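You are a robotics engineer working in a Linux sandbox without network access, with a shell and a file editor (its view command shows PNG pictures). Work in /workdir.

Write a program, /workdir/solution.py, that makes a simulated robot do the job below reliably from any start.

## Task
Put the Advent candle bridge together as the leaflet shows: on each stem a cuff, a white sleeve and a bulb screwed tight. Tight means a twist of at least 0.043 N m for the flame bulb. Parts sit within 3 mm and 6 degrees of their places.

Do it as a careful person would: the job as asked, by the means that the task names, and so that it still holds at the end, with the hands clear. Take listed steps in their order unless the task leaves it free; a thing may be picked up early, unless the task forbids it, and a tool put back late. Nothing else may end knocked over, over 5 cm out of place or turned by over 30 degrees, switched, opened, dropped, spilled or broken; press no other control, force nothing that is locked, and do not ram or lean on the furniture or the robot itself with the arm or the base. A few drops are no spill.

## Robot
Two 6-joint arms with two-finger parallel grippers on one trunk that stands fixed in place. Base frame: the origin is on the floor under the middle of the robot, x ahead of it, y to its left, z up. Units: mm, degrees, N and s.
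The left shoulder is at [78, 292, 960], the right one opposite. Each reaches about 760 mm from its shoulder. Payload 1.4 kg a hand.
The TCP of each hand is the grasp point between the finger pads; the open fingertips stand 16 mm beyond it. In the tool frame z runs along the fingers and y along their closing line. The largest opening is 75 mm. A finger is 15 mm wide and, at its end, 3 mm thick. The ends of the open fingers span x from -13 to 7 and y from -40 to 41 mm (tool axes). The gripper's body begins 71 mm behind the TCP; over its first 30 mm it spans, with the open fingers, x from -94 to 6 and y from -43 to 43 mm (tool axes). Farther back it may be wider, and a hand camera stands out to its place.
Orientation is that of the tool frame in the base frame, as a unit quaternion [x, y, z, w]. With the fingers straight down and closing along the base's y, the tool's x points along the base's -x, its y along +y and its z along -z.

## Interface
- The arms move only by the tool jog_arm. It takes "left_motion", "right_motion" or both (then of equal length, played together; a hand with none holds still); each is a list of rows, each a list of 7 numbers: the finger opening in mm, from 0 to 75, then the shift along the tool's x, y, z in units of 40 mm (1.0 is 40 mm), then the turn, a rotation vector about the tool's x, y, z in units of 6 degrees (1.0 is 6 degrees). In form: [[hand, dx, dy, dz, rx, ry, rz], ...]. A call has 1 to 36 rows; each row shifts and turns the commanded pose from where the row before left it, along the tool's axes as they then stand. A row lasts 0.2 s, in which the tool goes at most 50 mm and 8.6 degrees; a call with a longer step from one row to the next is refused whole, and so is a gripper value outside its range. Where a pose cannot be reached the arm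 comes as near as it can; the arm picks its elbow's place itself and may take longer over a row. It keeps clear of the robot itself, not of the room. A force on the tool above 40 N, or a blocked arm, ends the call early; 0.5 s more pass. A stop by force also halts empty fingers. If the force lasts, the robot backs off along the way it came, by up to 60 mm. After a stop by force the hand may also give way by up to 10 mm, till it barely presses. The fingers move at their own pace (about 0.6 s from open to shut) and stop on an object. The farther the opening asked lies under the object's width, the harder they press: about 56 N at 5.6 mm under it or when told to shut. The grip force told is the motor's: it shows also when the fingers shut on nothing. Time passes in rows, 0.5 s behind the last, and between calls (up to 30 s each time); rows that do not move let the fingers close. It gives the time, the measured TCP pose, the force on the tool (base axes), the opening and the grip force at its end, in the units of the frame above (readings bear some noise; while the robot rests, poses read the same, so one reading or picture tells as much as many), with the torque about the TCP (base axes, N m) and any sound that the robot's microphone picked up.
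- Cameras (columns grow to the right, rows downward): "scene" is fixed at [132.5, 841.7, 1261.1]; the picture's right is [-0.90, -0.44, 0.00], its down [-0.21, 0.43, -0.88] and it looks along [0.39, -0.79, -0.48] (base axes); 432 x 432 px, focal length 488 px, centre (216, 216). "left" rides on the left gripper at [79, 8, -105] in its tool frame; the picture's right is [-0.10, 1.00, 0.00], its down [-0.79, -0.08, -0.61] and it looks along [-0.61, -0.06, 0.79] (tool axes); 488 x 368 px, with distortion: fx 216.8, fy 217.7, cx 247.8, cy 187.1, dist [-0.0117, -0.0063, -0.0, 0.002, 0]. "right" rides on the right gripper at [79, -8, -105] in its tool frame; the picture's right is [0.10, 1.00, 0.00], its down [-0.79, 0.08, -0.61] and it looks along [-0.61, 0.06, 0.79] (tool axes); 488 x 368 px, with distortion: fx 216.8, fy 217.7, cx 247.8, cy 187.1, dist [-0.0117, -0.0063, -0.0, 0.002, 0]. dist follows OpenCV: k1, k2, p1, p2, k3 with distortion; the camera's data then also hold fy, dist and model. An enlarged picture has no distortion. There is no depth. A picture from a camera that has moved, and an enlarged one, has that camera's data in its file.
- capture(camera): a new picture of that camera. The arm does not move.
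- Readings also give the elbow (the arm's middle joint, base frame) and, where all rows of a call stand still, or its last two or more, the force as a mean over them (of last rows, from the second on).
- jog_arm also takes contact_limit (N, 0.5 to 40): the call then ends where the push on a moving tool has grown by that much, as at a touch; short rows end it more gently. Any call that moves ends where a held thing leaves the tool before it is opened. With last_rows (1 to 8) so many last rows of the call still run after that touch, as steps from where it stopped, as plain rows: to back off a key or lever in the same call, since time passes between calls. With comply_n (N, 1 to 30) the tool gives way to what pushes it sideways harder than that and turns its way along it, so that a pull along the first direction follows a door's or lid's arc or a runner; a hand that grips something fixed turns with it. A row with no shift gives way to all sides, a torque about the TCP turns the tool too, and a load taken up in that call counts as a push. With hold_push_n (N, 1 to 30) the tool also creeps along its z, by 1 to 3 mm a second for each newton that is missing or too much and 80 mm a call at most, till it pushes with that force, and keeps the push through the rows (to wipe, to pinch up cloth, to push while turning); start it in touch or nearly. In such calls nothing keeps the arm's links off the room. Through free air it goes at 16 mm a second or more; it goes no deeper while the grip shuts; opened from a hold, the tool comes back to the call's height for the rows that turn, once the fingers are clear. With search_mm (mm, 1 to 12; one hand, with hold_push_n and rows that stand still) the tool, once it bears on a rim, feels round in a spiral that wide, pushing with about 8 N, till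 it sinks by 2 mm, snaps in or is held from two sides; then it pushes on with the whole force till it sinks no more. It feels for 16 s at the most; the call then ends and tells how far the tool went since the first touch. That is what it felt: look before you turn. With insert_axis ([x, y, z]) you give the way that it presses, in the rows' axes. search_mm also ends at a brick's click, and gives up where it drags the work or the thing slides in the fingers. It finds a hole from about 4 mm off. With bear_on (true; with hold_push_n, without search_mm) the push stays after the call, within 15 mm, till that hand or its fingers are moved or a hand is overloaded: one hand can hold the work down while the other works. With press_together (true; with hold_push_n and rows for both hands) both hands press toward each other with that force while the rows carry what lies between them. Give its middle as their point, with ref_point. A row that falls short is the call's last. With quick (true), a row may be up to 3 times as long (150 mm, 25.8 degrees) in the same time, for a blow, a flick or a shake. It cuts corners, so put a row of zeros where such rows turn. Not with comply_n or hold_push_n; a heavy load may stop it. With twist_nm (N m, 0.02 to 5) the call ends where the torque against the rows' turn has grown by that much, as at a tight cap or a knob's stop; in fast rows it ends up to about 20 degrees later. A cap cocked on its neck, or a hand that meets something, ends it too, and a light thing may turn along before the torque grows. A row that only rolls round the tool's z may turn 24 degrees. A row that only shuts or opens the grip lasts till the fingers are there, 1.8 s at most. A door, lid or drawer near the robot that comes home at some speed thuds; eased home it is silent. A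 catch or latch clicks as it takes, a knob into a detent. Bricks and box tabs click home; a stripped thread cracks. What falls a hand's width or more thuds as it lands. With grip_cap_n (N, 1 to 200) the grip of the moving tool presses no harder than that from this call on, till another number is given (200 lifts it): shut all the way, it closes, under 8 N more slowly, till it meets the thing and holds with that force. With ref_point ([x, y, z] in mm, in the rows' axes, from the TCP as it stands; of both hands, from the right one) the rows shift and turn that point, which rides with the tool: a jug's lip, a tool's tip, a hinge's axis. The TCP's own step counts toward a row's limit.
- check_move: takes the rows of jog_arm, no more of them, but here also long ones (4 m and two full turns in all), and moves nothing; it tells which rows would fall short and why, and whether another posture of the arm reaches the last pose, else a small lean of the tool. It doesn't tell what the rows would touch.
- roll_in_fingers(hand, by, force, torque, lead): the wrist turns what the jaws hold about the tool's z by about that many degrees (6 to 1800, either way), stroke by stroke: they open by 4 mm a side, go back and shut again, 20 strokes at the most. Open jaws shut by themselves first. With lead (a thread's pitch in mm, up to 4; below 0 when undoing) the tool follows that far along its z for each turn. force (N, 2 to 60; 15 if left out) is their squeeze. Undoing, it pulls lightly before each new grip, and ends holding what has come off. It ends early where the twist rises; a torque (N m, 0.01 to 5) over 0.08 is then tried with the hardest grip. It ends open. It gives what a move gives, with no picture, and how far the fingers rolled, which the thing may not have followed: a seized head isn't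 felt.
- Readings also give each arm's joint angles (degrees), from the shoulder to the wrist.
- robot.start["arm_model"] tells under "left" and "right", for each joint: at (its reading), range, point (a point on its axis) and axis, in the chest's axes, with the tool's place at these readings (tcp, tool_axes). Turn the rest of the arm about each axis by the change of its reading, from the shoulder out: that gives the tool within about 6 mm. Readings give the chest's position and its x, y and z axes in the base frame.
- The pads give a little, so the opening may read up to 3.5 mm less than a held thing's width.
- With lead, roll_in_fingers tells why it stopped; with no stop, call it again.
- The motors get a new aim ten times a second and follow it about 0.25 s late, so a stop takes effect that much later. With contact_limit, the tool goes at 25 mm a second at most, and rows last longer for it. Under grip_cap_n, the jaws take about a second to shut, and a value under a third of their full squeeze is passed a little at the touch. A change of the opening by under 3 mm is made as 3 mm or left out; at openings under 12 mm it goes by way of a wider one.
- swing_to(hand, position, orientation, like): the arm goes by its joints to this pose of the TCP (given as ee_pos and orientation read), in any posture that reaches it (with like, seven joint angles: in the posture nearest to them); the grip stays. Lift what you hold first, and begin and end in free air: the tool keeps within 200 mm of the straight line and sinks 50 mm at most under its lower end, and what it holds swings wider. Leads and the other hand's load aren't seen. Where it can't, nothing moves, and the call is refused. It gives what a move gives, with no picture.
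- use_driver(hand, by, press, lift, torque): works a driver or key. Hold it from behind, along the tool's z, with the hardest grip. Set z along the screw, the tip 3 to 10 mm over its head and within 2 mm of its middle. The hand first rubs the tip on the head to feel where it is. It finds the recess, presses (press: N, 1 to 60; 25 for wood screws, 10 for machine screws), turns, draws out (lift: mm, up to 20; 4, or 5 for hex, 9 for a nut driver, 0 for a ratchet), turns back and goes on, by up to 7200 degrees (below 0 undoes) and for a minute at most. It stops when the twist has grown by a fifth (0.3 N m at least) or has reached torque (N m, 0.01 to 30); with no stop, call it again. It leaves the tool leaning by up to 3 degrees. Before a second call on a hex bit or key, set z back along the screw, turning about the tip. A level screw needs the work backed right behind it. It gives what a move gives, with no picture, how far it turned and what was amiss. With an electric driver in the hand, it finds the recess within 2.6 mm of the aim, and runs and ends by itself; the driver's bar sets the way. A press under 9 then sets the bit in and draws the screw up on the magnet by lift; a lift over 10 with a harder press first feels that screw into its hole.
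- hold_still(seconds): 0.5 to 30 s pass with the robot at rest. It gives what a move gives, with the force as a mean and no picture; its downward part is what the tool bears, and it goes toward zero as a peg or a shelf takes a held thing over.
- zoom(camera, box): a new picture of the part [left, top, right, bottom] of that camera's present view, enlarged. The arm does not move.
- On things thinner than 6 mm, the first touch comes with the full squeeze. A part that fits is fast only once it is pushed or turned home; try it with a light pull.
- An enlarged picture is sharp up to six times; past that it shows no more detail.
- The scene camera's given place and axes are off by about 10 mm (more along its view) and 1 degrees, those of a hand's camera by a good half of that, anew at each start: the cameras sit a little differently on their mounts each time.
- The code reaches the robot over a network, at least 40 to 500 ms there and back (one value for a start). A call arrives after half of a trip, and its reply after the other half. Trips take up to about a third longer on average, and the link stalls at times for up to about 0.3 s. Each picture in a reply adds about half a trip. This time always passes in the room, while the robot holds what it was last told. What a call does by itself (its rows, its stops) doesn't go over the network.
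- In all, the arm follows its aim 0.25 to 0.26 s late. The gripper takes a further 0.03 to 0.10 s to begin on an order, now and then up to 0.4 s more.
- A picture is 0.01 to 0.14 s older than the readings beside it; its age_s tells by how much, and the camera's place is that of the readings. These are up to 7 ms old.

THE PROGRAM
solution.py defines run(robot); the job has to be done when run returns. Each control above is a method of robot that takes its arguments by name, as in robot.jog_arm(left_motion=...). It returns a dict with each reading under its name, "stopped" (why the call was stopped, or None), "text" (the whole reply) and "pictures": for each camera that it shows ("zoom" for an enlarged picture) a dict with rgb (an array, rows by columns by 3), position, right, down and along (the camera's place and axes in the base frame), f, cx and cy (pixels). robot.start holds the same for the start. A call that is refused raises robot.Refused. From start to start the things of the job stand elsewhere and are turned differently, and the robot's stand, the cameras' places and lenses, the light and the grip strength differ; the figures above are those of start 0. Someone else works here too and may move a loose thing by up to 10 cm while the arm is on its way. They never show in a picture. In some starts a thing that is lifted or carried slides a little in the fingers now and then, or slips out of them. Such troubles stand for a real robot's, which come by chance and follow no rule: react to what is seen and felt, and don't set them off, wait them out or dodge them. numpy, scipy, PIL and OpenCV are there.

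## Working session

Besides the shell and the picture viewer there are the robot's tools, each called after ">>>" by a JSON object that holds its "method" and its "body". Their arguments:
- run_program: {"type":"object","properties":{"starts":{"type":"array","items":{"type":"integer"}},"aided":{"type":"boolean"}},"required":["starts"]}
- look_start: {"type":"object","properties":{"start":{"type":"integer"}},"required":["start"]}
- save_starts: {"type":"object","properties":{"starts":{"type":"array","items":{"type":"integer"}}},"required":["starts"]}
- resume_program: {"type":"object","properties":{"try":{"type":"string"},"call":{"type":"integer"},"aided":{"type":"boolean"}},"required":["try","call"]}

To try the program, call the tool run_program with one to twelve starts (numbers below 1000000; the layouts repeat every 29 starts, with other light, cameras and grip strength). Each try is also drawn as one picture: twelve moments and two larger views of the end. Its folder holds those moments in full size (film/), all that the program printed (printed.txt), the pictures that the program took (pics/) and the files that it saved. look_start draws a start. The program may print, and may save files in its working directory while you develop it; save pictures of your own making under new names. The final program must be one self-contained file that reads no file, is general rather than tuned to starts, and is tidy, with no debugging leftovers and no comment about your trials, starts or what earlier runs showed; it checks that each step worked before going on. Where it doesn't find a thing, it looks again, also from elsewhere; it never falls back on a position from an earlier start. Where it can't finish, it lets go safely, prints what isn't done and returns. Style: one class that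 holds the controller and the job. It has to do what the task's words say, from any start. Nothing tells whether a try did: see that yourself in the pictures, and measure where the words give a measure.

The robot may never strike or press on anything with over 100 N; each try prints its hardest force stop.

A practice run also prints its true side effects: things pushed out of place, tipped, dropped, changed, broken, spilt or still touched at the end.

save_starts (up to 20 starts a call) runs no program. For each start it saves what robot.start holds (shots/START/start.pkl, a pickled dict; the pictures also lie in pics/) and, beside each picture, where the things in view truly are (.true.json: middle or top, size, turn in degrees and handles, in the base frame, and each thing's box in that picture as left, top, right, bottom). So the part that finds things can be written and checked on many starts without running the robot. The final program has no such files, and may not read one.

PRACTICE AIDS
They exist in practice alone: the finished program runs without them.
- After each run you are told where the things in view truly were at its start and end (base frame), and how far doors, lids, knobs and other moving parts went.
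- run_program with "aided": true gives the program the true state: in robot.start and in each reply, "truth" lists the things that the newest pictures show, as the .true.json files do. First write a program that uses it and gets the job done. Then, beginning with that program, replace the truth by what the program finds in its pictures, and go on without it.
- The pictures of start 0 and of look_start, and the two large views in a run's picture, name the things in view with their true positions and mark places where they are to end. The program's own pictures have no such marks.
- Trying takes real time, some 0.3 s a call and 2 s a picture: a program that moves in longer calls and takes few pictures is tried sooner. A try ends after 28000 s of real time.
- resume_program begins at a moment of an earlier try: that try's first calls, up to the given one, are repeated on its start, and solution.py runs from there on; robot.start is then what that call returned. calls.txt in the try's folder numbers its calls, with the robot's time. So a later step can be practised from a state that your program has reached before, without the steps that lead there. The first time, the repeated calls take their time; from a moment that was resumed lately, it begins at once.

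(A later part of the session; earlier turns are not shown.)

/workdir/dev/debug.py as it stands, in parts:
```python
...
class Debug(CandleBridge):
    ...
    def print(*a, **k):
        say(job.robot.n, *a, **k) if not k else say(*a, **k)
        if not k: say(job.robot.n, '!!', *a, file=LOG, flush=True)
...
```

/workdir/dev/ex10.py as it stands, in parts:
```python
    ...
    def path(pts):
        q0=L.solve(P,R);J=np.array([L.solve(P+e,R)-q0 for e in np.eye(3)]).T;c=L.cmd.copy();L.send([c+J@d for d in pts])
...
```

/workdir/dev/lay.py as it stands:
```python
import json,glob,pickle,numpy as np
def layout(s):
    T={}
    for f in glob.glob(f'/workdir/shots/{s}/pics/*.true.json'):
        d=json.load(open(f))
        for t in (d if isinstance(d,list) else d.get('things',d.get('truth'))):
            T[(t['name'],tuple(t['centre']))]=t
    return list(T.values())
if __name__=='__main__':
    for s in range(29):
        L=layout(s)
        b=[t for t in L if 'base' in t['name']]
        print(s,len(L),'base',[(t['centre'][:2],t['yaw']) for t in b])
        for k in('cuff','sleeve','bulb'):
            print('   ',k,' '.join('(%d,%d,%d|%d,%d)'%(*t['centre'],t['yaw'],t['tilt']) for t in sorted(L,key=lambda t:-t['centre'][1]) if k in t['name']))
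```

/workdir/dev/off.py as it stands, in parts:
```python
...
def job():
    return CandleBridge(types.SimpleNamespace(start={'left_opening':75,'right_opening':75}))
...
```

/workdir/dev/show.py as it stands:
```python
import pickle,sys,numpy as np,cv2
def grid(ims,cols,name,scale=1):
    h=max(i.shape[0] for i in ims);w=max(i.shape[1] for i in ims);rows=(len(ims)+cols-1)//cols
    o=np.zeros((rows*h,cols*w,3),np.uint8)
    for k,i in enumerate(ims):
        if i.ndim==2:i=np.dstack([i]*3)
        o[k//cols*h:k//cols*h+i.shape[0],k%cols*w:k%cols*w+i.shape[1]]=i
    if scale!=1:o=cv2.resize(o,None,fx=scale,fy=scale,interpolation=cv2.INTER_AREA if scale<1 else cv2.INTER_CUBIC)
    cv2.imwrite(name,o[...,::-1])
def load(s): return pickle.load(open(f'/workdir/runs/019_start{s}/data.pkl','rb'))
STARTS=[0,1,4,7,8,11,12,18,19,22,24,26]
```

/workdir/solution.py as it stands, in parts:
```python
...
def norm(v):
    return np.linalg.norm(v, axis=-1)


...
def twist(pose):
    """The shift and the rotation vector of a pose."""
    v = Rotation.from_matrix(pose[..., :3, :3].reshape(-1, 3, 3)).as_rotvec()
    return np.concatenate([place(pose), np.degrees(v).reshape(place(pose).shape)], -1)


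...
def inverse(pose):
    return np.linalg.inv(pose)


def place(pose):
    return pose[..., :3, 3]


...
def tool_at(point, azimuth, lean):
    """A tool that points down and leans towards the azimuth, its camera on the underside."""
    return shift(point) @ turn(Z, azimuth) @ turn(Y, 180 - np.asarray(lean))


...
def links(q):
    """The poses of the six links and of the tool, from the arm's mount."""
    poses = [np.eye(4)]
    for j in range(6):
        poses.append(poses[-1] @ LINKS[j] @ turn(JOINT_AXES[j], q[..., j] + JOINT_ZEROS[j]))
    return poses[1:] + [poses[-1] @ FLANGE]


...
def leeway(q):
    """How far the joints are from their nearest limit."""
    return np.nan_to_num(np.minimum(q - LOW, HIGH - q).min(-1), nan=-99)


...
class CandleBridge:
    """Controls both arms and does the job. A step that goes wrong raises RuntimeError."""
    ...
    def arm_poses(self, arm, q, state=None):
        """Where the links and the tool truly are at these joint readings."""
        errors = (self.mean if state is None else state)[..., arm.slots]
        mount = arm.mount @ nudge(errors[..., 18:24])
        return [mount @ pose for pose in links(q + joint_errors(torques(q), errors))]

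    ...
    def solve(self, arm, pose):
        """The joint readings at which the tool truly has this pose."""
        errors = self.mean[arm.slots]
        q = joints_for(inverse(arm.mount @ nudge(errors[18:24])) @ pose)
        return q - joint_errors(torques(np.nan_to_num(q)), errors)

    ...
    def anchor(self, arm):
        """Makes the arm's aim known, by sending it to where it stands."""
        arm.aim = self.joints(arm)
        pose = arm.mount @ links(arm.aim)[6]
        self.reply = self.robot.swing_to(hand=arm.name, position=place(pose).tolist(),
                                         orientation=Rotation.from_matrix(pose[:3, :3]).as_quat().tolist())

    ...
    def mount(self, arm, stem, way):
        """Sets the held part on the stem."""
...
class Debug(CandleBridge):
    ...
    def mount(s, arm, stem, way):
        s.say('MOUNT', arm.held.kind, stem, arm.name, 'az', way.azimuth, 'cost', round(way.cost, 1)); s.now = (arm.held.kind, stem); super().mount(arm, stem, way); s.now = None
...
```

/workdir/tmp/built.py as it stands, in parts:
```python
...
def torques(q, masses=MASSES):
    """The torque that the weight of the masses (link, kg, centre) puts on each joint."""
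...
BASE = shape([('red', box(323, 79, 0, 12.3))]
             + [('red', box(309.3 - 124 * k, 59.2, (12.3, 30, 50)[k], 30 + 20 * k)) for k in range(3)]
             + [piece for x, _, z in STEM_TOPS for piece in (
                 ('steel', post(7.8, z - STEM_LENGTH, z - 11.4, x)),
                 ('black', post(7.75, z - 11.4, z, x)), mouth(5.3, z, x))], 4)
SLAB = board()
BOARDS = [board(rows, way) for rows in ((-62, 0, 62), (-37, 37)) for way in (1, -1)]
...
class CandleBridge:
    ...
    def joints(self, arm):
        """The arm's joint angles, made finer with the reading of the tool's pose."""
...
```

```bash
cd /workdir; cut -c1-190 runs/020_start0/log.txt | sed -n 1,110p
```

```text
41 survey [ 457.4   -0.9  170.2  496.8 -269.8   -3.   460.3  356.6   -0.5] [('green', [318, 259, 754], 2.09), ('green', [420, 437, 755], 2.03), ('green', [538, -386, 753], 1.98), ('gold', [5
41 base_move 6.9 ('right', array([405. ,  19.1, 100.2]), 0.1)
44   look 1 0.88 448 stray [ 0.1 -0.6  0.2] base [457.4  -1.1 170.2]
55   look 1 0.89 546 stray [0.5 0.5 1.1] base [405.3  21.2 100.7]
55 choose 0 1.9 right green [ 537.8 -385.7  752.9] slope 19 head -93 az -90 lean 29 open 53
58   look 1 0.88 77 stray [ 0.6 -0.2  0.2] base [405.3  21.3 100.7]
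58 choose 0 1.8 right green [ 538.  -386.2  752.5] slope 20 head -92 az -90 lean 29 open 53
69     settled [ 0.6 -0.9  0.7]
70 !! Trying again: the fingers missed the green cuff
70 RECOVER
73 choose 0 1.8 right green [ 538.  -386.2  752.5] slope 20 head -92 az -90 lean 29 open 53
75   look 1 0.93 86 stray [ 0.3 -0.8  0.6] base [405.4  21.3 100.7]
75 !! Trying again: the green cuff is not where it was
75 RECOVER
78 choose 0 3.5 right green [ 511.5 -465.6  747.1] slope 0 head 155 az 70 lean 0 open 53
80   look 1 0.91 91 stray [-1.3 -0.3  0.2] base [405.3  21.3 100.7]
80 choose 0 4.2 right green [ 512.1 -464.8  747.5] slope 1 head 151 az 70 lean 0 open 53
91     settled [-1.  -0.4  1.7]
94   held 0.81 [-3.5 -0.2  9.9] lean 0.4 side -1.1 taken [-1.7 -0.8 10.9] 0.2 o 39.3
94   look 1 0.97 82 stray [ 0.1 -0.4  1.3] base [405.3  21.3 100.7]
94 MOUNT green 0 right az -72.0 cost 0.7
96   held 0.85 [-3.1 -0.1  9.7] lean 0.1 side -1.3 taken [-1.7 -0.8 10.9] 0.2 o 39.3
96   look 1 0.88 316 stray [-0.7 -0.   0.4] base [404.   21.  100.8]
102   held 0.86 [-2.8  0.3  9.5] lean 0.3 side -1.4 taken [-1.7 -0.8 10.9] 0.2 o 39.3
102   look 1 0.9 317 stray [-1.  -0.5 -0.1] base [403.9  21.2 100.8]
103   held 0.72 [-2.8  0.3  9.4] lean 0.3 side -2.3 taken [-1.7 -0.8 10.9] 0.2 o 39.3
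108     settled [ 1.4 -1.6  4.1] true (array([ 0.3, -0.3,  3. ]), 0) Fz -1.9
109     pressed [ 0.9  0.  -0.6] true (array([ 0.3,  0.7, -1. ]), 0) Fz 0.9
110     wiggled [ 0.  -1.2 -9. ] true (array([ -0.7,  -0.3, -10. ]), 2) Fz 0.4
112     release [  1.1  -0.7 -37.4] true (array([  0.3,   0.7, -38. ]), 2) Fz 1.2
115   look 1 0.88 332 stray [ 0.3 -0.4  0.5] base [403.8  21.2 101. ]
115   seen green [  0.2  -0.  -78.1   0.    0.4] merit 1.44 25 true (array([  0.3,   0.7, -78. ]), 0)
115 choose 4 3.1 left green [420.5 436.5 754.9] slope 1 head 114 az 0 lean 0 open 53
119   look 1 0.72 184 stray [ 0.3  1.2 -0.2] base [403.9  21.1 101. ]
119 choose 4 3.3 left green [420.9 436.2 755.1] slope 0 head -55 az 0 lean 0 open 53
126     settled [ 0.  -0.1  0.3]
129   held 0.89 [-1.7 -0.4  8.2] lean 0.4 side -0.1 taken [-0.9  0.   9.5] 0.1 o 38.1
129   look 1 0.77 158 stray [0.2 0.9 0.5] base [403.9  21.1 101. ]
129 MOUNT green 4 left az 66.0 cost 0.6
131   held 0.87 [-1.4 -0.3  8.4] lean 0.3 side 0.1 taken [-0.9  0.   9.5] 0.1 o 38.1
131   look 1 0.86 285 stray [-0.8  0.7  0.9] base [404.2  21.2 100.7]
134   held 0.82 [-1.6 -0.2  8.3] lean 0.4 side 0.2 taken [-0.9  0.   9.5] 0.1 o 38.1
134   look 1 0.84 267 stray [-0.8  0.4  0.6] base [404.   21.  100.6]
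135   held 0.72 [-1.4 -0.1  8.1] lean 0.4 side 0.2 taken [-0.9  0.   9.5] 0.1 o 38.1
139     settled [0.  0.3 3.2] true (array([-0.3, -0.7,  3. ]), 1) Fz -0.9
140     pressed [-0.4 -0.5 -3.3] true (array([-0.3, -0.7, -3. ]), 1) Fz 0.6
141     wiggled [-1.  -0.2 -9.2] true (array([ -0.3,  -0.7, -10. ]), 1) Fz -0.2
143     release [ -0.3   0.3 -38.3] true (array([ -0.3,  -0.7, -38. ]), 1) Fz 1.1
146   look 1 0.87 320 stray [0.1 0.4 0.6] base [404.1  21.1 100.6]
146   seen green [ -0.1   0.1 -78.2  -0.1  -0.4] merit 1.44 25 true (array([ -0.3,  -0.7, -78. ]), 0)
146 choose 2 4.1 left green [318.3 259.2 754.1] slope 24 head -156 az 55 lean 0 open 53
148   look 1 0.73 225 stray [ 0.9 -0.2  1. ] base [403.9  21.7 100.7]
148 choose 2 5.4 left green [318.5 259.3 753.4] slope 24 head -159 az 54 lean 0 open 53
152     settled [0.3 0.2 0.5]
155   held 0.94 [ 1.2 -0.2 10. ] lean -21.8 side -0.4 taken [-0.6  0.3  9.6] -18.9 o 39.0
155   look 1 0.71 245 stray [1.2 1.  0.2] base [403.   21.8 100.9]
155 MOUNT green 2 left az -150.0 cost 0.8
158   held 0.95 [ 1.6 -0.5  9.7] lean -21.0 side -0.3 taken [-0.6  0.3  9.6] -18.9 o 39.0
158   look 1 0.9 599 stray [-0.1 -0.  -0.1] base [404.7  21.6 100.8]
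161   held 0.92 [ 1.6 -0.4  9.8] lean -21.0 side -0.3 taken [-0.6  0.3  9.6] -18.9 o 39.0
161   look 1 0.9 569 stray [-1.1  0.9 -0.7] base [405.1  21.6 100.7]
162   held 0.88 [ 1.8 -0.4  9.7] lean -19.8 side -1.0 taken [-0.6  0.3  9.6] -18.9 o 39.0
167     settled [0.5 1.4 2.5] true (array([0., 1., 1.]), 1) Fz -1.9
168     pressed [-0.3 -1.6 -1.1] true (array([ 1.,  0., -2.]), 2) Fz 0.9
169     wiggled [-0.5 -1.9 -0.6] true (array([ 1., -1., -2.]), 2) Fz -0.7
171     release [  0.3  -0.2 -35.7] true (array([  0.,   0., -36.]), 5) Fz 1.1
174   look 1 0.9 588 stray [-1.2  0.6  0.1] base [405.1  21.5 100.7]
174   seen green [  0.2   0.1 -77.7   0.4   0. ] merit 1.44 23 true (array([  0.,   0., -78.]), 0)
174 choose 1 2.9 right gold [ 528.5 -189.5  755.5] slope 2 head 116 az 9 lean 29 open 53
179   look 1 0.69 186 stray [-0.5 -0.7  0.5] base [404.9  21.5 100.6]
179 choose 1 4.1 right gold [ 529.6 -188.2  755.3] slope 0 head 129 az 9 lean 29 open 53
187     settled [ 1.2 -0.3 -0.2]
190   held 0.96 [3.9 0.1 9.1] lean 30.4 side -0.1 taken [2.5 0.5 8.5] 29.8 o 38.7
190   look 1 0.65 196 stray [0.8 1.2 0.4] base [404.7  22.2 100.4]
190 MOUNT gold 1 right az 24.0 cost 0.3
192   held 0.88 [4.  0.1 9.2] lean 30.4 side -0.3 taken [2.5 0.5 8.5] 29.8 o 38.4
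192   look 1 0.82 611 stray [-0.4 -0.3  1.5] base [404.6  22.4 100.8]
194   held 0.89 [3.8 0.  9.4] lean 30.5 side -0.3 taken [2.5 0.5 8.5] 29.8 o 38.4
194   look 1 0.82 646 stray [-0.7 -0.9  0.3] base [404.7  21.8 100.9]
195   held 0.92 [ 4.1 -0.1  9.1] lean 30.6 side -0.2 taken [2.5 0.5 8.5] 29.8 o 38.4
200     settled [-0.2 -0.2  1.5] true (array([-0.8, -0.1,  1. ]), 0) Fz -0.4
201     pressed [ 0.7  0.  -3.1] true (array([ 0.2, -0.1, -4. ]), 0) Fz 0.1
202     wiggled [  0.1  -0.2 -10.1] true (array([ -0.8,  -0.1, -11. ]), 0) Fz -0.8
204     release [  0.8  -1.1 -39.2] true (array([  0.2,  -0.1, -40. ]), 1) Fz -0.3
207   look 1 0.83 618 stray [0.1 0.9 1. ] base [404.9  21.4 100.9]
207   seen gold [ -0.2  -0.  -77.5  -0.5   0.1] merit 1.09 29 true (array([  0.2,  -0.1, -78. ]), 0)
207 choose 3 4.0 left gold [551.1 355.4 755.3] slope 0 head -178 az -259 lean 0 open 53
212   look 1 0.81 189 stray [-0.   0.  -0.7] base [404.9  21.4 100.9]
212 choose 3 3.5 left gold [551.3 354.2 755.9] slope 3 head 106 az -259 lean 0 open 53
222     settled [0.1 0.2 0. ]
225   held 0.77 [-1.  -0.2  8.2] lean 0.5 side -0.7 taken [-0.8  0.1  9.2] 3.2 o 39.3
225   look 1 0.82 190 stray [0.1 0.3 0.4] base [404.9  21.4 100.9]
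225 MOUNT gold 3 left az 66.0 cost 0.8
227   held 0.9 [-0.8  0.   7.9] lean 0.4 side -0.3 taken [-0.8  0.1  9.2] 3.2 o 39.3
227   look 1 0.94 374 stray [-0.6  0.3  0.7] base [404.5  21.  100.7]
229   held 0.92 [-1.1 -0.1  8.1] lean 0.3 side -0.0 taken [-0.8  0.1  9.2] 3.2 o 39.0
229   look 1 0.94 366 stray [-0.7  0.  -0. ] base [404.3  21.  100.7]
230   held 0.82 [-0.9 -0.   7.9] lean 0.5 side -0.4 taken [-0.8  0.1  9.2] 3.2 o 39.0
235     settled [ 1.  -0.9  2.8] true (array([ 0.8, -0.9,  1. ]), 1) Fz -0.1
236     pressed [ 0.3 -0.3 -4. ] true (array([ 0.8,  0.1, -5. ]), 1) Fz 0.0
237     wiggled [ 0.1 -0.2 -9.8] true (array([ -0.2,  -0.9, -11. ]), 0) Fz 0.0
239     release [  0.1  -0.4 -38.1] true (array([ -0.2,  -0.9, -39. ]), 1) Fz 0.2
242   look 1 0.93 424 stray [0.1 0.4 0.8] base [404.3  20.9 100.7]
242   seen gold [ -0.3  -0.2 -78.    0.4  -0.4] merit 1.23 25 true (array([ -0.2,  -0.9, -78. ]), 0)
242 choose 0 1.1 right white [ 312.6 -380.6  775.4] slope 0 head 49 az -90 lean 19 open 35
246   look 1 0.93 55 stray [-0.5 -0.5  0.1] base [404.3  20.9 100.7]
246 choose 0 1.1 right white [ 314.4 -379.2  775.4] slope 2 head -90 az -90 lean 19 open 35
255     settled [-2.4  0.  -0.2]
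258   held 0.87 [ 3.3  0.4 19.7] lean 20.4 side -0.3 taken [ 5.5  2.6 20.5] 22.3 o 21.6
258   look 1 0.95 56 stray [-0.5 -0.8  0.1] base [404.3  20.9 100.7]
```

```bash
cd /workdir; F='look 1|choose|^[0-9]+     settled \[.{,18}\]$'; awk '$1>=322 && $1<=380' runs/020_start0/log.txt | grep -vE "$F" | cut -c1-150; echo ...; awk '$1>=505 && $1<=640 || $1>708 && $1<875' runs/020_start0/log.txt | grep -vE "look 1" | cut -c1-170
```

```text
328   held 0.9 [10.  -0.3 19.1] lean 30.4 side -0.0 taken [10.8  0.8 19.8] 29.7 o 21.6
328 MOUNT white 1 left az -42.0 cost 0.7
331   held 0.91 [ 9.5 -0.4 19. ] lean 30.9 side -0.4 taken [10.8  0.8 19.8] 29.7 o 21.6
334   held 0.88 [10.3 -0.1 19.1] lean 30.7 side -0.2 taken [10.8  0.8 19.8] 29.7 o 21.6
335   held 0.91 [10.7 -0.1 17.9] lean 30.2 side -0.2 taken [10.8  0.8 19.8] 29.7 o 21.6
340     settled [-0.1 -1.   1.5] true (array([1.2, 0.9, 1. ]), 0) Fz 0.9
341     pressed [ 0.3 -0.7 -1.3] true (array([ 1.2,  0.9, -1. ]), 0) Fz 2.1
342     wiggled [ 0.8 -0.5 -0.4] true (array([1.2, 0.9, 0. ]), 1) Fz -0.3
343 !! Trying again: the sleeve does not go onto its stem
343 RECOVER
345 MOUNT white 1 left az -42.0 cost 0.7
347   held 0.79 [12.3 -0.5 20.2] lean 31.1 side 1.1 taken [10.8  0.8 19.8] 29.7 o 21.6
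350   held 0.81 [12.5 -0.6 20.3] lean 31.0 side 1.1 taken [10.8  0.8 19.8] 29.7 o 21.6
351   held 0.97 [11.7 -0.5 16.7] lean 36.5 side 0.5 taken [10.8  0.8 19.8] 29.7 o 21.6
356     settled [-0.4  0.5  2.5] true (array([-1.8, -1.1,  2. ]), 0) Fz -1.1
357     pressed [ 0.7  0.8 -1.6] true (array([-0.8, -1.1, -2. ]), 0) Fz 1.2
358     wiggled [ 2.   1.5 -2.4] true (array([ 1.2,  0.9, -2. ]), 0) Fz 0.4
360 !! Trying again: the sleeve does not go onto its stem
360 RECOVER
362 MOUNT white 1 left az -48.0 cost 0.7
364   held 0.86 [12.  -0.4 20.5] lean 31.1 side 0.6 taken [10.8  0.8 19.8] 29.7 o 21.6
369   held 0.88 [12.5 -0.6 20.4] lean 30.9 side 0.3 taken [10.8  0.8 19.8] 29.7 o 21.6
370   held 0.92 [11.8 -0.5 16.5] lean 36.2 side -0.0 taken [10.8  0.8 19.8] 29.7 o 21.6
375     settled [-0.7 -1.1  2.1] true (array([1.2, 0.9, 2. ]), 0) Fz 1.2
376     pressed [-0.1 -0.7 -0.5] true (array([ 2.2,  1.9, -1. ]), 0) Fz 2.9
377     wiggled [-0.7 -1.3 -9.9] true (array([  0.2,  -0.1, -10. ]), 1) Fz 0.2
379     release [ -0.7  -1.8 -37.1] true (array([  0.2,  -0.1, -37. ]), 1) Fz 1.3
...
506   held 0.9 [11.5 -0.2 17. ] lean 46.6 side -0.1 taken [10.9 -0.  16.3] 45.7 o 21.3
507   held 0.91 [11.5 -0.5 17.3] lean 46.0 side -0.6 taken [10.9 -0.  16.3] 45.7 o 21.3
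511     settled [0.2 0.1 2.5] true (array([0., 2., 1.]), 1) Fz -1.5
512     pressed [-0.1  0.1 -2.1] true (array([ 0.,  2., -2.]), 1) Fz 2.2
513     wiggled [ 0.3  0.2 -9.5] true (array([  0.,   1., -10.]), 1) Fz 0.1
515     release [  0.4  -0.  -37.2] true (array([  0.,   1., -37.]), 1) Fz 0.2
518   seen white [ -0.1   0.2 -35.3   0.3  -0.2] merit 1.79 31 true (array([  0.,   0., -36.]), 0)
518 choose 0 2.0 right bulb [ 400.2 -277.6  756.7] slope 92 head 93 az -266 lean -25 open 28
523 choose 0 2.0 right bulb [ 400.8 -277.8  756.4] slope 93 head 92 az -267 lean -24 open 28
531     settled [0.6 0.2 0.5]
534   held 0.87 [-8.7  0.1  7.1] lean 68.6 side 0.7 taken [-7.9  0.6  7.4] 68.7 o 16.2
534 MOUNT bulb 0 right az -12.0 cost 0.6
537   held 0.91 [-8.1  0.3  6.8] lean 67.9 side 0.6 taken [-7.9  0.6  7.4] 68.7 o 16.2
540   held 0.96 [-8.5  0.3  6.9] lean 68.1 side 0.9 taken [-7.9  0.6  7.4] 68.7 o 16.2
541   held 0.88 [-7.3  0.2  5.8] lean 69.3 side 0.7 taken [-7.9  0.6  7.4] 68.7 o 16.2
546     settled [0.8 2.1 5. ] true (array([2.3, 1.7, 5.5]), 2) Fz -0.1
547     pressed [ 0.2  0.3 -2. ] true (array([ 1.3,  0.7, -1.5]), 2) Fz 1.6
548     wiggled [-0.4 -0.1 -4.3] true (array([-0.7, -0.3, -3.5]), 0) Fz 1.4
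548     release [-0.4 -0.1 -4.3] true (array([-0.7, -0.3, -3.5]), 0) Fz 1.4
551   seen bulb [-0.   0.1 22.7 -0.4  0.3] merit 1.74 53 true (array([-0.7, -0.3, 23. ]), 0)
551 SCREW 0
551   stroke left 35 0 -100 6.6
551   stroke right 0 120 -30 3.4
559     settled [-2.1 -2.2 -1. ]
597   seen bulb [-0.5 -0.1 19.   0.4  0. ] merit 1.80 23 true (array([ 0.3, -0.3, 17. ]), 0)
597   twists [0.04, 0.01, 0.0, 0.04, 0.07, 0.02, 0.03, 0.11, 0.14] True
597 choose 4 2.2 left bulb [295.3 309.5 748.5] slope 90 head -39 az -39 lean -25 open 28
602 choose 4 2.3 left bulb [295.2 310.2 748.7] slope 88 head -38 az -38 lean -24 open 28
608     settled [0.2 0.1 0.1]
611   held 0.83 [-7.1 -0.   7.6] lean 63.6 side 1.5 taken [-7.6 -0.2  6.6] 63.2 o 15.9
611 MOUNT bulb 4 left az 18.0 cost 0.6
614   held 0.94 [-6.2  0.2  7.1] lean 64.1 side 1.3 taken [-7.6 -0.2  6.6] 63.2 o 15.9
618   held 0.89 [-6.2  0.3  7. ] lean 64.0 side 1.3 taken [-7.6 -0.2  6.6] 63.2 o 15.9
619   held 0.9 [-5.3  0.3  5.8] lean 65.5 side 1.5 taken [-7.6 -0.2  6.6] 63.2 o 15.9
624     settled [0.1 0.4 4.3] true (array([0.7, 1.3, 5.5]), 2) Fz 0.5
625     pressed [-1.1  1.7 -2.7] true (array([ 0.7,  2.3, -1.5]), 2) Fz 1.2
626     wiggled [ 0.3  0.9 -3.1] true (array([ 1.7,  1.3, -1.5]), 1) Fz 0.7
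626     release [ 0.3  0.9 -3.1] true (array([ 1.7,  1.3, -1.5]), 1) Fz 0.7
627 SOUND ['heard: thud']
629   seen bulb [-0.4 -0.1 21.6  0.3 -0.3] merit 0.79 52 true (array([ 123.7,   18.3, -107. ]), 92)
629 SCREW 4
629   stroke left 0 70 -80 3.2
629   stroke right 35 100 0 6.6
637     settled [-3.1  2.4 -2. ]
638 !! Trying again: the bulb is not in its socket
638 RECOVER
713 choose 1 2.9 right bulb [ 587.9 -149.7  748.3] slope 94 head -148 az 31 lean 40 open 28
722     settled [-1.6  0.1 -0.8]
725   held 0.9 [5.7 0.  7. ] lean -56.7 side 0.5 taken [ 4.4 -0.9  6. ] -54.6 o 15.9
725 MOUNT bulb 1 right az 150.0 cost 0.7
728   held 0.79 [ 5.5 -0.   7. ] lean -53.3 side 0.2 taken [ 4.4 -0.9  6. ] -54.6 o 15.9
731   held 0.85 [ 5.8 -0.6  6.8] lean -56.5 side -0.1 taken [ 4.4 -0.9  6. ] -54.6 o 15.9
732   held 0.87 [ 6.2 -0.5  6.7] lean -56.3 side -0.2 taken [ 4.4 -0.9  6. ] -54.6 o 15.9
737     settled [0.8 1.3 5.7] true (array([ 2.2, -0.1,  2.5]), 0) Fz -1.2
738     pressed [-1.1  1.7 -2.3] true (array([ 0.2,  0.9, -3.5]), 0) Fz 0.3
739     wiggled [-0.8  1.1 -2.5] true (array([ 0.2,  0.9, -3.5]), 0) Fz 0.8
739     release [-0.8  1.1 -2.5] true (array([ 0.2,  0.9, -3.5]), 0) Fz 0.8
742   seen bulb [ 0.1 -0.1 24.4  1.1 -1.6] merit 2.01 18 true (array([ 0.2,  0.9, 23. ]), 0)
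742 SCREW 1
742   stroke left 25 10 -110 5.7
742   stroke right 10 90 -60 4.3
749     settled [0.1 0.5 0.5]
791   seen bulb [ 0.  -0.1 17.6 -0.6 -0.8] merit 1.32 26 true (array([ 0.2,  0.9, 17. ]), 0)
791   twists [0.06, 0.1, 0.03, 0.04, 0.06, 0.01, 0.0, 0.06, 0.17, 0.16] True
791 choose 3 4.6 left bulb [569.9 234.4 748.2] slope 95 head 178 az -1 lean 45 open 24
796 choose 3 11.5 left bulb [568.2 236.4 748.2] slope 96 head 178 az -56 lean 40 open 60
798 choose 3 8.7 left bulb [569.  239.2 748.4] slope 94 head 177 az -57 lean 40 open 60
809     settled [ 0.1 -1.3  0.4]
812   held 0.92 [13.6 -0.9  1.7] lean -48.6 side -1.9 taken [13.6 -0.9  1.7] -48.6 o 15.6
812 SET DOWN
815   held 0.77 [13.1 -0.3  1.8] lean -47.5 side -0.2 taken [13.6 -0.9  1.7] -48.6 o 15.6
823   at [ 312.7 -158.   748.3]
823 choose 3 1.9 right bulb [ 312.7 -158.   748.3] slope 93 head 118 az -241 lean -25 open 28
828 choose 3 2.0 right bulb [ 316.7 -163.   748.2] slope 95 head 119 az -240 lean -24 open 28
839     settled [ 1.9 -3.3 -0.1]
842   held 0.92 [-10.6  -0.1   5.6] lean 69.1 side 0.2 taken [-11.3  -0.1   5.4] 70.7 o 16.2
842 MOUNT bulb 3 right az 18.0 cost 0.7
845   held 0.85 [-10.7   0.1   5.2] lean 70.5 side 0.2 taken [-11.3  -0.1   5.4] 70.7 o 16.2
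851   held 0.85 [-10.4  -0.    5.6] lean 70.6 side 0.6 taken [-11.3  -0.1   5.4] 70.7 o 16.2
852   held 0.92 [-9.8 -0.1  4.9] lean 70.2 side 0.6 taken [-11.3  -0.1   5.4] 70.7 o 16.2
857     settled [ 6.6 -0.7  5.9] true (array([5.8, 3.1, 6.5]), 1) Fz -2.9
858     pressed [ 5.7 -5.  -2.7] true (array([ 7.8, -3.9, -0.5]), 1) Fz 1.3
859     wiggled [ 4.3 -3.7 -2.6] true (array([ 4.8, -0.9, -0.5]), 2) Fz 0.6
859     release [ 4.3 -3.7 -2.6] true (array([ 4.8, -0.9, -0.5]), 2) Fz 0.6
861 SOUND ['heard: thud, thud']
862   seen bulb [ 0.3  0.2 19.9 -0.4  1.2] merit 0.52 52 true (array([  23.8, -120.9,   17. ]), 0)
862 SCREW 3
862   stroke left 0 70 -80 3.7
862   stroke right 30 100 -20 5.8
872     settled [0.2 0.8 0.4]
873 !! Trying again: the bulb is not in its socket
873 RECOVER
```

```bash
cd /workdir; grep -nE "MOUNT|!!|SOUND" runs/020_start4/log.txt | head -14 | cut -c1-150; awk '$1>=185 && $1<=262' runs/020_start4/log.txt | cut -c1-150 | head -60
```

```text
11:74 MOUNT green 0 right az -54.0 cost 0.6
29:109 MOUNT green 4 left az 90.0 cost 0.9
47:135 MOUNT green 2 left az -144.0 cost 1.3
65:171 MOUNT gold 1 left az -144.0 cost 1.0
84:208 !! Trying again: there is no room to set a part down
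87:210 !! Trying again: there is no room to set a part down
90:212 !! Trying again: there is no room to set a part down
93:213 !! Trying again: there is no room to set a part down
96:214 !! Trying again: there is no room to set a part down
99:215 !! Trying again: there is no room to set a part down
102:216 !! Trying again: there is no room to set a part down
105:217 !! Trying again: there is no room to set a part down
108:218 !! Trying again: there is no room to set a part down
109:218 !! Not done: the gold cuff on stem 4
186     release [ -0.1   0.6 -39.2] true (array([ -0.9,   0.2, -40. ]), 0) Fz 0.6
189   look 1 0.9 445 stray [-0.5  0.3  0.5] base [417.6  85.7  60.1]
189   seen gold [  0.1   0.3 -78.2  -0.8  -0.8] merit 1.05 24 true (array([ -0.9,   0.2, -78. ]), 0)
189 choose 3 5.4 right gold [ 603.5 -319.4  754.3] slope 8 head 2 az -39 lean 29 open 53
194   look 1 0.76 68 stray [ 1.6 -0.7  0.5] base [417.6  85.7  60.1]
194 choose 3 5.0 right gold [ 601.5 -318.2  755. ] slope 10 head 17 az -39 lean 29 open 53
205     settled [ 1.2 -0.3 -1.1]
208   held 0.81 [-4.9  0.2 13.9] lean 47.3 side 2.7 taken [-4.9  0.2 13.9] 47.3 o 38.0
208   look 1 0.86 80 stray [0.6 0.2 0.9] base [417.7  85.7  60.1]
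208 SET DOWN
208 !! Trying again: there is no room to set a part down
208 RECOVER
210 SET DOWN
210 !! Trying again: there is no room to set a part down
210 RECOVER
212 SET DOWN
212 !! Trying again: there is no room to set a part down
212 RECOVER
213 SET DOWN
213 !! Trying again: there is no room to set a part down
213 RECOVER
214 SET DOWN
214 !! Trying again: there is no room to set a part down
214 RECOVER
215 SET DOWN
215 !! Trying again: there is no room to set a part down
215 RECOVER
216 SET DOWN
216 !! Trying again: there is no room to set a part down
216 RECOVER
217 SET DOWN
217 !! Trying again: there is no room to set a part down
217 RECOVER
218 SET DOWN
218 !! Trying again: there is no room to set a part down
218 !! Not done: the gold cuff on stem 4
218 MOUNT gold 0 right az 84.0 cost 0.8
221   held 0.91 [-5.2  0.2 14.4] lean 47.1 side 2.9 taken [-4.9  0.2 13.9] 47.3 o 38.0
221   look 1 0.88 351 stray [-0.3 -0.7  0.4] base [417.4  86.   60.1]
223   held 0.92 [-5.1  0.2 14.6] lean 46.9 side 2.8 taken [-4.9  0.2 13.9] 47.3 o 38.0
223   look 1 0.87 326 stray [-0.9 -0.4  0.1] base [417.3  85.9  60.1]
224   held 0.9 [-5.9  0.2 16.1] lean 47.4 side 3.6 taken [-4.9  0.2 13.9] 47.3 o 38.0
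229     settled [-0.3 -0.7  3.2] true (array([-2.9,  2.5,  2. ]), 1) Fz -0.6
230     pressed [ 0.9  0.3 -1.1] true (array([-0.9,  2.5, -2. ]), 3) Fz 3.2
231     wiggled [ 0.5  0.2 -6. ] true (array([-0.9,  1.5, -8. ]), 14) Fz 0.5
232 !! Trying again: the gold cuff does not go onto its stem
232 RECOVER
234 MOUNT gold 0 right az 84.0 cost 0.7
236   held 0.77 [-6.  -0.2 13.2] lean 47.5 side 0.6 taken [-4.9  0.2 13.9] 47.3 o 38.0
236   look 1 0.89 348 stray [-0.4 -0.1  0.6] base [417.3  86.2  60.1]
238   held 0.89 [-5.9  0.  13.2] lean 47.6 side 0.0 taken [-4.9  0.2 13.9] 47.3 o 38.0
238   look 1 0.87 322 stray [-0.7 -0.4  0.1] base [417.2  86.3  60.2]
239   held 0.62 [-6.4 -0.4 13.8] lean 48.9 side -1.0 taken [-6.4 -0.4 13.8] 48.9 o 38.0
244     settled [-1.8  0.3  2.8] true (array([-3.9,  2.5,  0. ]), 13) Fz 0.2
245     pressed [ 0.7  1.  -0.1] true (array([-1.9,  3.5, -3. ]), 13) Fz 3.0
246     wiggled [ 0.1  2.2 -0.6] true (array([-0.9,  4.5, -4. ]), 17) Fz 2.9
247 !! Trying again: the gold cuff does not go onto its stem
247 RECOVER
249 MOUNT gold 0 right az 36.0 cost 0.9
251   held 0.84 [-5.9  0.3 14.6] lean 37.4 side -0.9 taken [-5.9  0.3 14.6] 37.4 o 38.0
```

```bash
cd /workdir; cat > dev/rep.py <<'E'
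from off import *
import os
def shots(run): return pickle.load(open(f'/workdir/runs/{run}/shots.pkl','rb'))
def thaw(run,shot):
    import copy
    st=copy.deepcopy(shot['state']);J=job()
    for k in('mean','information','rim','leaflet','surveyed','reply'): setattr(J,k,st[k])
    J.parts=[Record(**p) for p in st['parts']];J.mounted=[Record(**p) for p in st['mounted']]
    for m,k in zip(J.marks,st['shapes']): m.shape=([BASE,SLAB,None]+BOARDS)[k]
    J.arms=[Record(**{**a,'held':a['held'] and Record(**a['held'])}) for a in st['arms']]
    f=glob.glob(f"/workdir/runs/{run}/pics/{shot['n']+1:03d}_*.png");pic=dict(shot['pic'],rgb=cv2.imread(f[0])[...,::-1].copy())
    arm=J.arms[shot['arm']=='right'];return J,arm,pic
def at(run,n): return thaw(run,[s for s in shots(run) if s['n']==n][0])
E
cat > tmp/t.py <<'E'
import sys;sys.path.insert(0,'/workdir/dev')
from rep import *
import matplotlib
E
export OMP_NUM_THREADS=1; cat > tmp/t.py <<'E'
import sys;sys.path.insert(0,'/workdir/dev')
from rep import *
for run in('020_start0','020_start4'):
  S=shots(run)
  for k,name in enumerate(('left','right')):
    L=[];T=[]
    for s in S:
        if s['arm']==name:
            J=job();J.reply=s['state']['reply'];q=J.joints(J.arms[k]);L.append(s['state']['arms'][k]['aim']-q);T.append(torques(q))
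    L=np.array(L);print(run,name,len(L))
    for p in(2,15,85,98): print('  ',p,np.percentile(L,p,axis=0))
E
python tmp/t.py
```

```text
020_start0 left 82
   2 [-0.37 -1.35 -1.25 -1.14 -0.59 -0.66]
   15 [-0.29 -1.01 -0.68 -0.85 -0.48 -0.4 ]
   85 [0.26 0.63 0.78 0.38 0.39 0.39]
   98 [0.5  1.14 1.12 0.89 0.61 0.61]
020_start0 right 65
   2 [-0.31 -1.59 -1.66 -0.88 -1.43 -1.59]
   15 [-0.21 -1.04 -0.78 -0.46 -0.42 -0.66]
   85 [0.49 0.8  0.41 0.73 0.36 0.4 ]
   98 [1.55 1.32 1.04 1.87 0.63 0.59]
020_start4 left 29
   2 [-0.66 -1.24 -1.29 -0.78 -0.63 -0.41]
   15 [-0.32 -0.97 -0.98 -0.43 -0.42 -0.27]
   85 [0.15 0.63 0.39 0.71 0.46 0.37]
   98 [0.38 1.   0.91 0.93 0.64 0.45]
020_start4 right 149
   2 [-0.36 -1.6  -1.04 -1.28 -0.7  -0.66]
   15 [-0.24 -0.85 -0.79 -0.76 -0.47 -0.43]
   85 [0.27 0.79 0.62 0.16 0.48 0.4 ]
   98 [0.49 1.04 1.22 0.62 0.65 0.68]
```

```bash
cd /workdir; export OMP_NUM_THREADS=1; cat > tmp/t.py <<'E'
import sys;sys.path.insert(0,'/workdir/dev')
from rep import *
np.set_printoptions(precision=2,suppress=True,linewidth=200,floatmode='fixed',sign=' ')
S=shots('020_start0');last=None
for s in S:
    if s['arm']=='right' and s['n']>40:
        J=job();J.reply=s['state']['reply'];q=J.joints(J.arms[1]);a=s['state']['arms'][1]['aim']
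        if last is None or abs(last-a).max()>.01: print(s['n'],a-q,q.round().astype(int).tolist(),torques(q)[1:5].round(1).tolist())
        last=a
E
python tmp/t.py | awk 'NR%2==0 || $1>700'; cat runs/020_start0/calls.txt | sed -n '846,860p'
```

```text
44 [ 0.18  0.82 -0.56  0.17  0.11  0.24] [32, 28, 85, 27, 27, 34] [9.7, 5.8, 1.0, -0.2]
58 [-0.12  1.04 -1.04  0.85 -0.31 -0.43] [-5, 50, 68, 54, -27, -82] [11.3, 5.0, 0.2, 0.2]
80 [-0.25  0.47  0.27 -0.21  0.42  0.61] [-15, 54, 62, 60, 3, 88] [11.6, 4.9, 0.1, 0.0]
96 [ 0.27 -1.00  0.40  0.21 -0.00 -0.19] [23, 33, 74, 70, 3, -93] [9.5, 4.9, 0.1, -0.1]
115 [ 0.10 -1.13 -0.72  0.56 -0.21 -0.07] [23, 35, 73, 71, 3, -92] [9.6, 4.9, 0.0, -0.1]
190 [-0.28 -1.34 -0.61  0.47 -0.08  0.21] [14, 35, 96, 15, 0, -1] [10.0, 5.2, 0.9, -0.0]
194 [ 0.43  0.44  0.34 -0.43 -0.21 -0.14] [38, 21, 100, 25, -4, -10] [8.5, 5.6, 0.9, 0.0]
246 [ 0.48  0.16  0.31  0.04 -0.38 -0.43] [-14, 1, 130, 39, -17, -72] [4.8, 4.6, 0.3, 0.1]
261 [ 0.44  0.34 -0.42  0.42  0.25  0.38] [27, 22, 81, 53, 12, 28] [8.6, 5.5, 0.6, -0.1]
276 [-0.02 -1.04 -0.57  0.69  0.20 -0.16] [27, 24, 80, 54, 12, 28] [8.8, 5.5, 0.6, -0.1]
401 [ 0.37 -1.72 -0.36  0.50 -0.70  0.19] [7, 41, 82, 15, -9, -10] [11.1, 5.7, 1.1, 0.1]
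406 [ 0.30 -1.35  1.04 -0.88  0.24  0.09] [44, 25, 90, 21, 23, 24] [9.4, 5.9, 1.1, -0.2]
422 [-0.21 -0.83  0.20 -0.60 -0.14 -0.37] [44, 24, 92, 18, 22, 23] [9.3, 5.9, 1.1, -0.1]
438 [ 0.42  0.68  0.22 -0.37  0.13  0.30] [45, 26, 87, 23, 20, 24] [9.6, 5.9, 1.1, -0.1]
523 [ 0.33  0.62  0.26 -0.26 -0.40  0.33] [21, 32, 107, 45, -21, 73] [8.2, 3.9, -0.1, 0.3]
537 [ 0.05  0.77  0.15 -0.20 -0.35  0.13] [46, 7, 133, -18, -49, -29] [6.2, 5.2, 1.2, 0.2]
551 [-0.14 -0.62 -0.97  1.13  0.31  0.14] [46, 7, 133, -19, -50, -28] [6.2, 5.1, 1.2, 0.2]
597 [ 0.75 -1.17  0.34 -0.63 -0.48 -0.82] [33, 34, 72, 71, 3, 89] [9.6, 5.0, 0.1, 0.0]
713 [ 0.40  0.80  0.14 -1.24  0.22  0.15] [13, 44, 85, 7, 14, 16] [11.3, 5.5, 1.1, -0.1]
725 [ 0.62 -1.19  0.21 -0.51 -0.45 -0.35] [14, 44, 85, 7, 14, 16] [11.3, 5.5, 1.1, -0.1]
728 [ 0.48  1.06 -0.44  0.03 -0.50 -0.41] [59, 33, 93, 49, -54, 95] [9.2, 4.6, 0.1, 0.5]
731 [ 0.38  1.41 -0.66 -0.23  0.15 -0.93] [59, 37, 95, 42, -50, 95] [9.4, 4.5, 0.2, 0.5]
742 [ 0.04 -0.29 -0.49  0.41  0.33 -0.82] [59, 33, 92, 48, -53, 95] [9.3, 4.7, 0.2, 0.5]
744 [ 0.11  0.75  0.14 -0.28 -0.06 -0.88] [37, 39, 56, 74, 12, 55] [10.4, 5.1, 0.3, -0.1]
791 [ 1.20  0.74 -0.83  0.75 -0.59 -1.67] [36, 40, 56, 73, 11, 56] [10.4, 5.1, 0.3, -0.1]
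828 [ 1.65  0.70 -0.52  1.36 -0.40 -1.36] [48, 25, 121, 38, -20, 71] [6.9, 3.5, -0.1, 0.3]
842 [ 1.52 -0.98 -1.10  2.07 -0.28 -1.93] [47, 25, 122, 37, -21, 74] [6.9, 3.5, -0.1, 0.3]
845 [ 1.35  1.09 -1.69  0.98 -1.56 -0.19] [59, 18, 117, -23, -35, -16] [8.1, 5.6, 1.4, 0.1]
851 [ 1.55 -0.59 -1.58  0.71 -1.13 -0.74] [60, 24, 120, -34, -35, -15] [8.5, 5.2, 1.5, 0.1]
862 [ 1.16 -0.34 -2.01  2.21 -1.54 -0.61] [59, 18, 118, -26, -35, -15] [8.1, 5.5, 1.4, 0.1]
846 1702.7 s jog_arm
847 1703.5 s jog_arm
848 1704.4 s jog_arm
849 1705.3 s jog_arm
850 1706.2 s jog_arm
851 1706.4 s capture
852 1707.1 s zoom
853 1708.3 s jog_arm
854 1709.2 s jog_arm
855 1710.1 s jog_arm
856 1711.1 s jog_arm
857 1712.0 s jog_arm
858 1714.1 s jog_arm
859 1719.6 s jog_arm
860 1720.7 s jog_arm
```

```bash
cd /workdir
cat > dev/ex12.py <<'E'

import pickle
def run(robot):
    J=CandleBridge(robot);rng=np.random.default_rng(int(robot.start['left_ee_pos'][0]*10));data=[]
    for a in J.arms: J.anchor(a)
    def both(paths,tag):
        kw={}
        for a,p in zip(J.arms,paths):
            poses=links(np.vstack([a.aim,p]))[6];kw[a.name+'_motion']=[[0.,*r] for r in (twist(inverse(poses[:-1])@poses[1:])/np.repeat([40,6],3)).tolist()];a.aim=p[-1]
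        J.reply=robot.jog_arm(**kw)
        if J.reply['stopped']: print(J.reply['stopped'])
        data.append((tag,[a.aim.copy() for a in J.arms],[J.joints(a) for a in J.arms]))
    def target(a):
        while True:
            q=J.solve(a,tool_at([rng.uniform(300,560),a.side*rng.uniform(150,400),rng.uniform(945,960)],rng.uniform(-110,110),rng.choice([0,10,20,30,45,65,-55])))
            if leeway(q)>8 and place(J.arm_poses(a,q)[4])[1]*a.side>150: return q
    for i in range(22):
        Q=[target(a) for a in J.arms];S=[rng.choice([-1,1],6)*[1,1,1,1,1,1] for a in J.arms];D=[s*rng.uniform(1.8,3,6) for s in S]
        n=int(max(norm((q-a.aim)/[5,5,5,7,7,7]) for q,a in zip(Q,J.arms))*1.3)+2;P=[np.linspace(a.aim,q-d,n+1)[1:] for a,q,d in zip(J.arms,Q,D)]
        for k in range(0,n,36): both([p[k:k+36] for p in P],'travel')
        for a in J.arms:
            pose=a.mount@links(a.aim)[6];J.reply=robot.swing_to(hand=a.name,position=place(pose).tolist(),orientation=Rotation.from_matrix(pose[:3,:3]).as_quat().tolist())
        def go(shares,tag): both([q-np.array(shares)[:,None]*d for q,d in zip(Q,D)],tag)
        go([.66,.33,0,0],'fast');go([1,1,.66,.33,0,0],'fast2');go([1,1,.7,.45,.25,.12,.04,0,0],'ease');go([1,1,.7,.45,.25,.12,.04,0,0],'ease2')
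        for k in(1,2,3): both([np.array([q+s*.15*k]) for q,s in zip(Q,S)],'step%d'%k)
        both([q+s*np.array([1.4,1.9,1.5,1.6,1.3,1.2])*np.array([(-1)**(k+1)*(1-k/12) for k in range(13)])[:,None]*[.6,1,1,1,1,1] for q,s in zip(Q,S)],'dither')
        data.append(('sign',S,Q))
    pickle.dump(data,open('data.pkl','wb'))
E
cat src/*.py dev/ex12.py > solution.py
```

```text
(no output)
```

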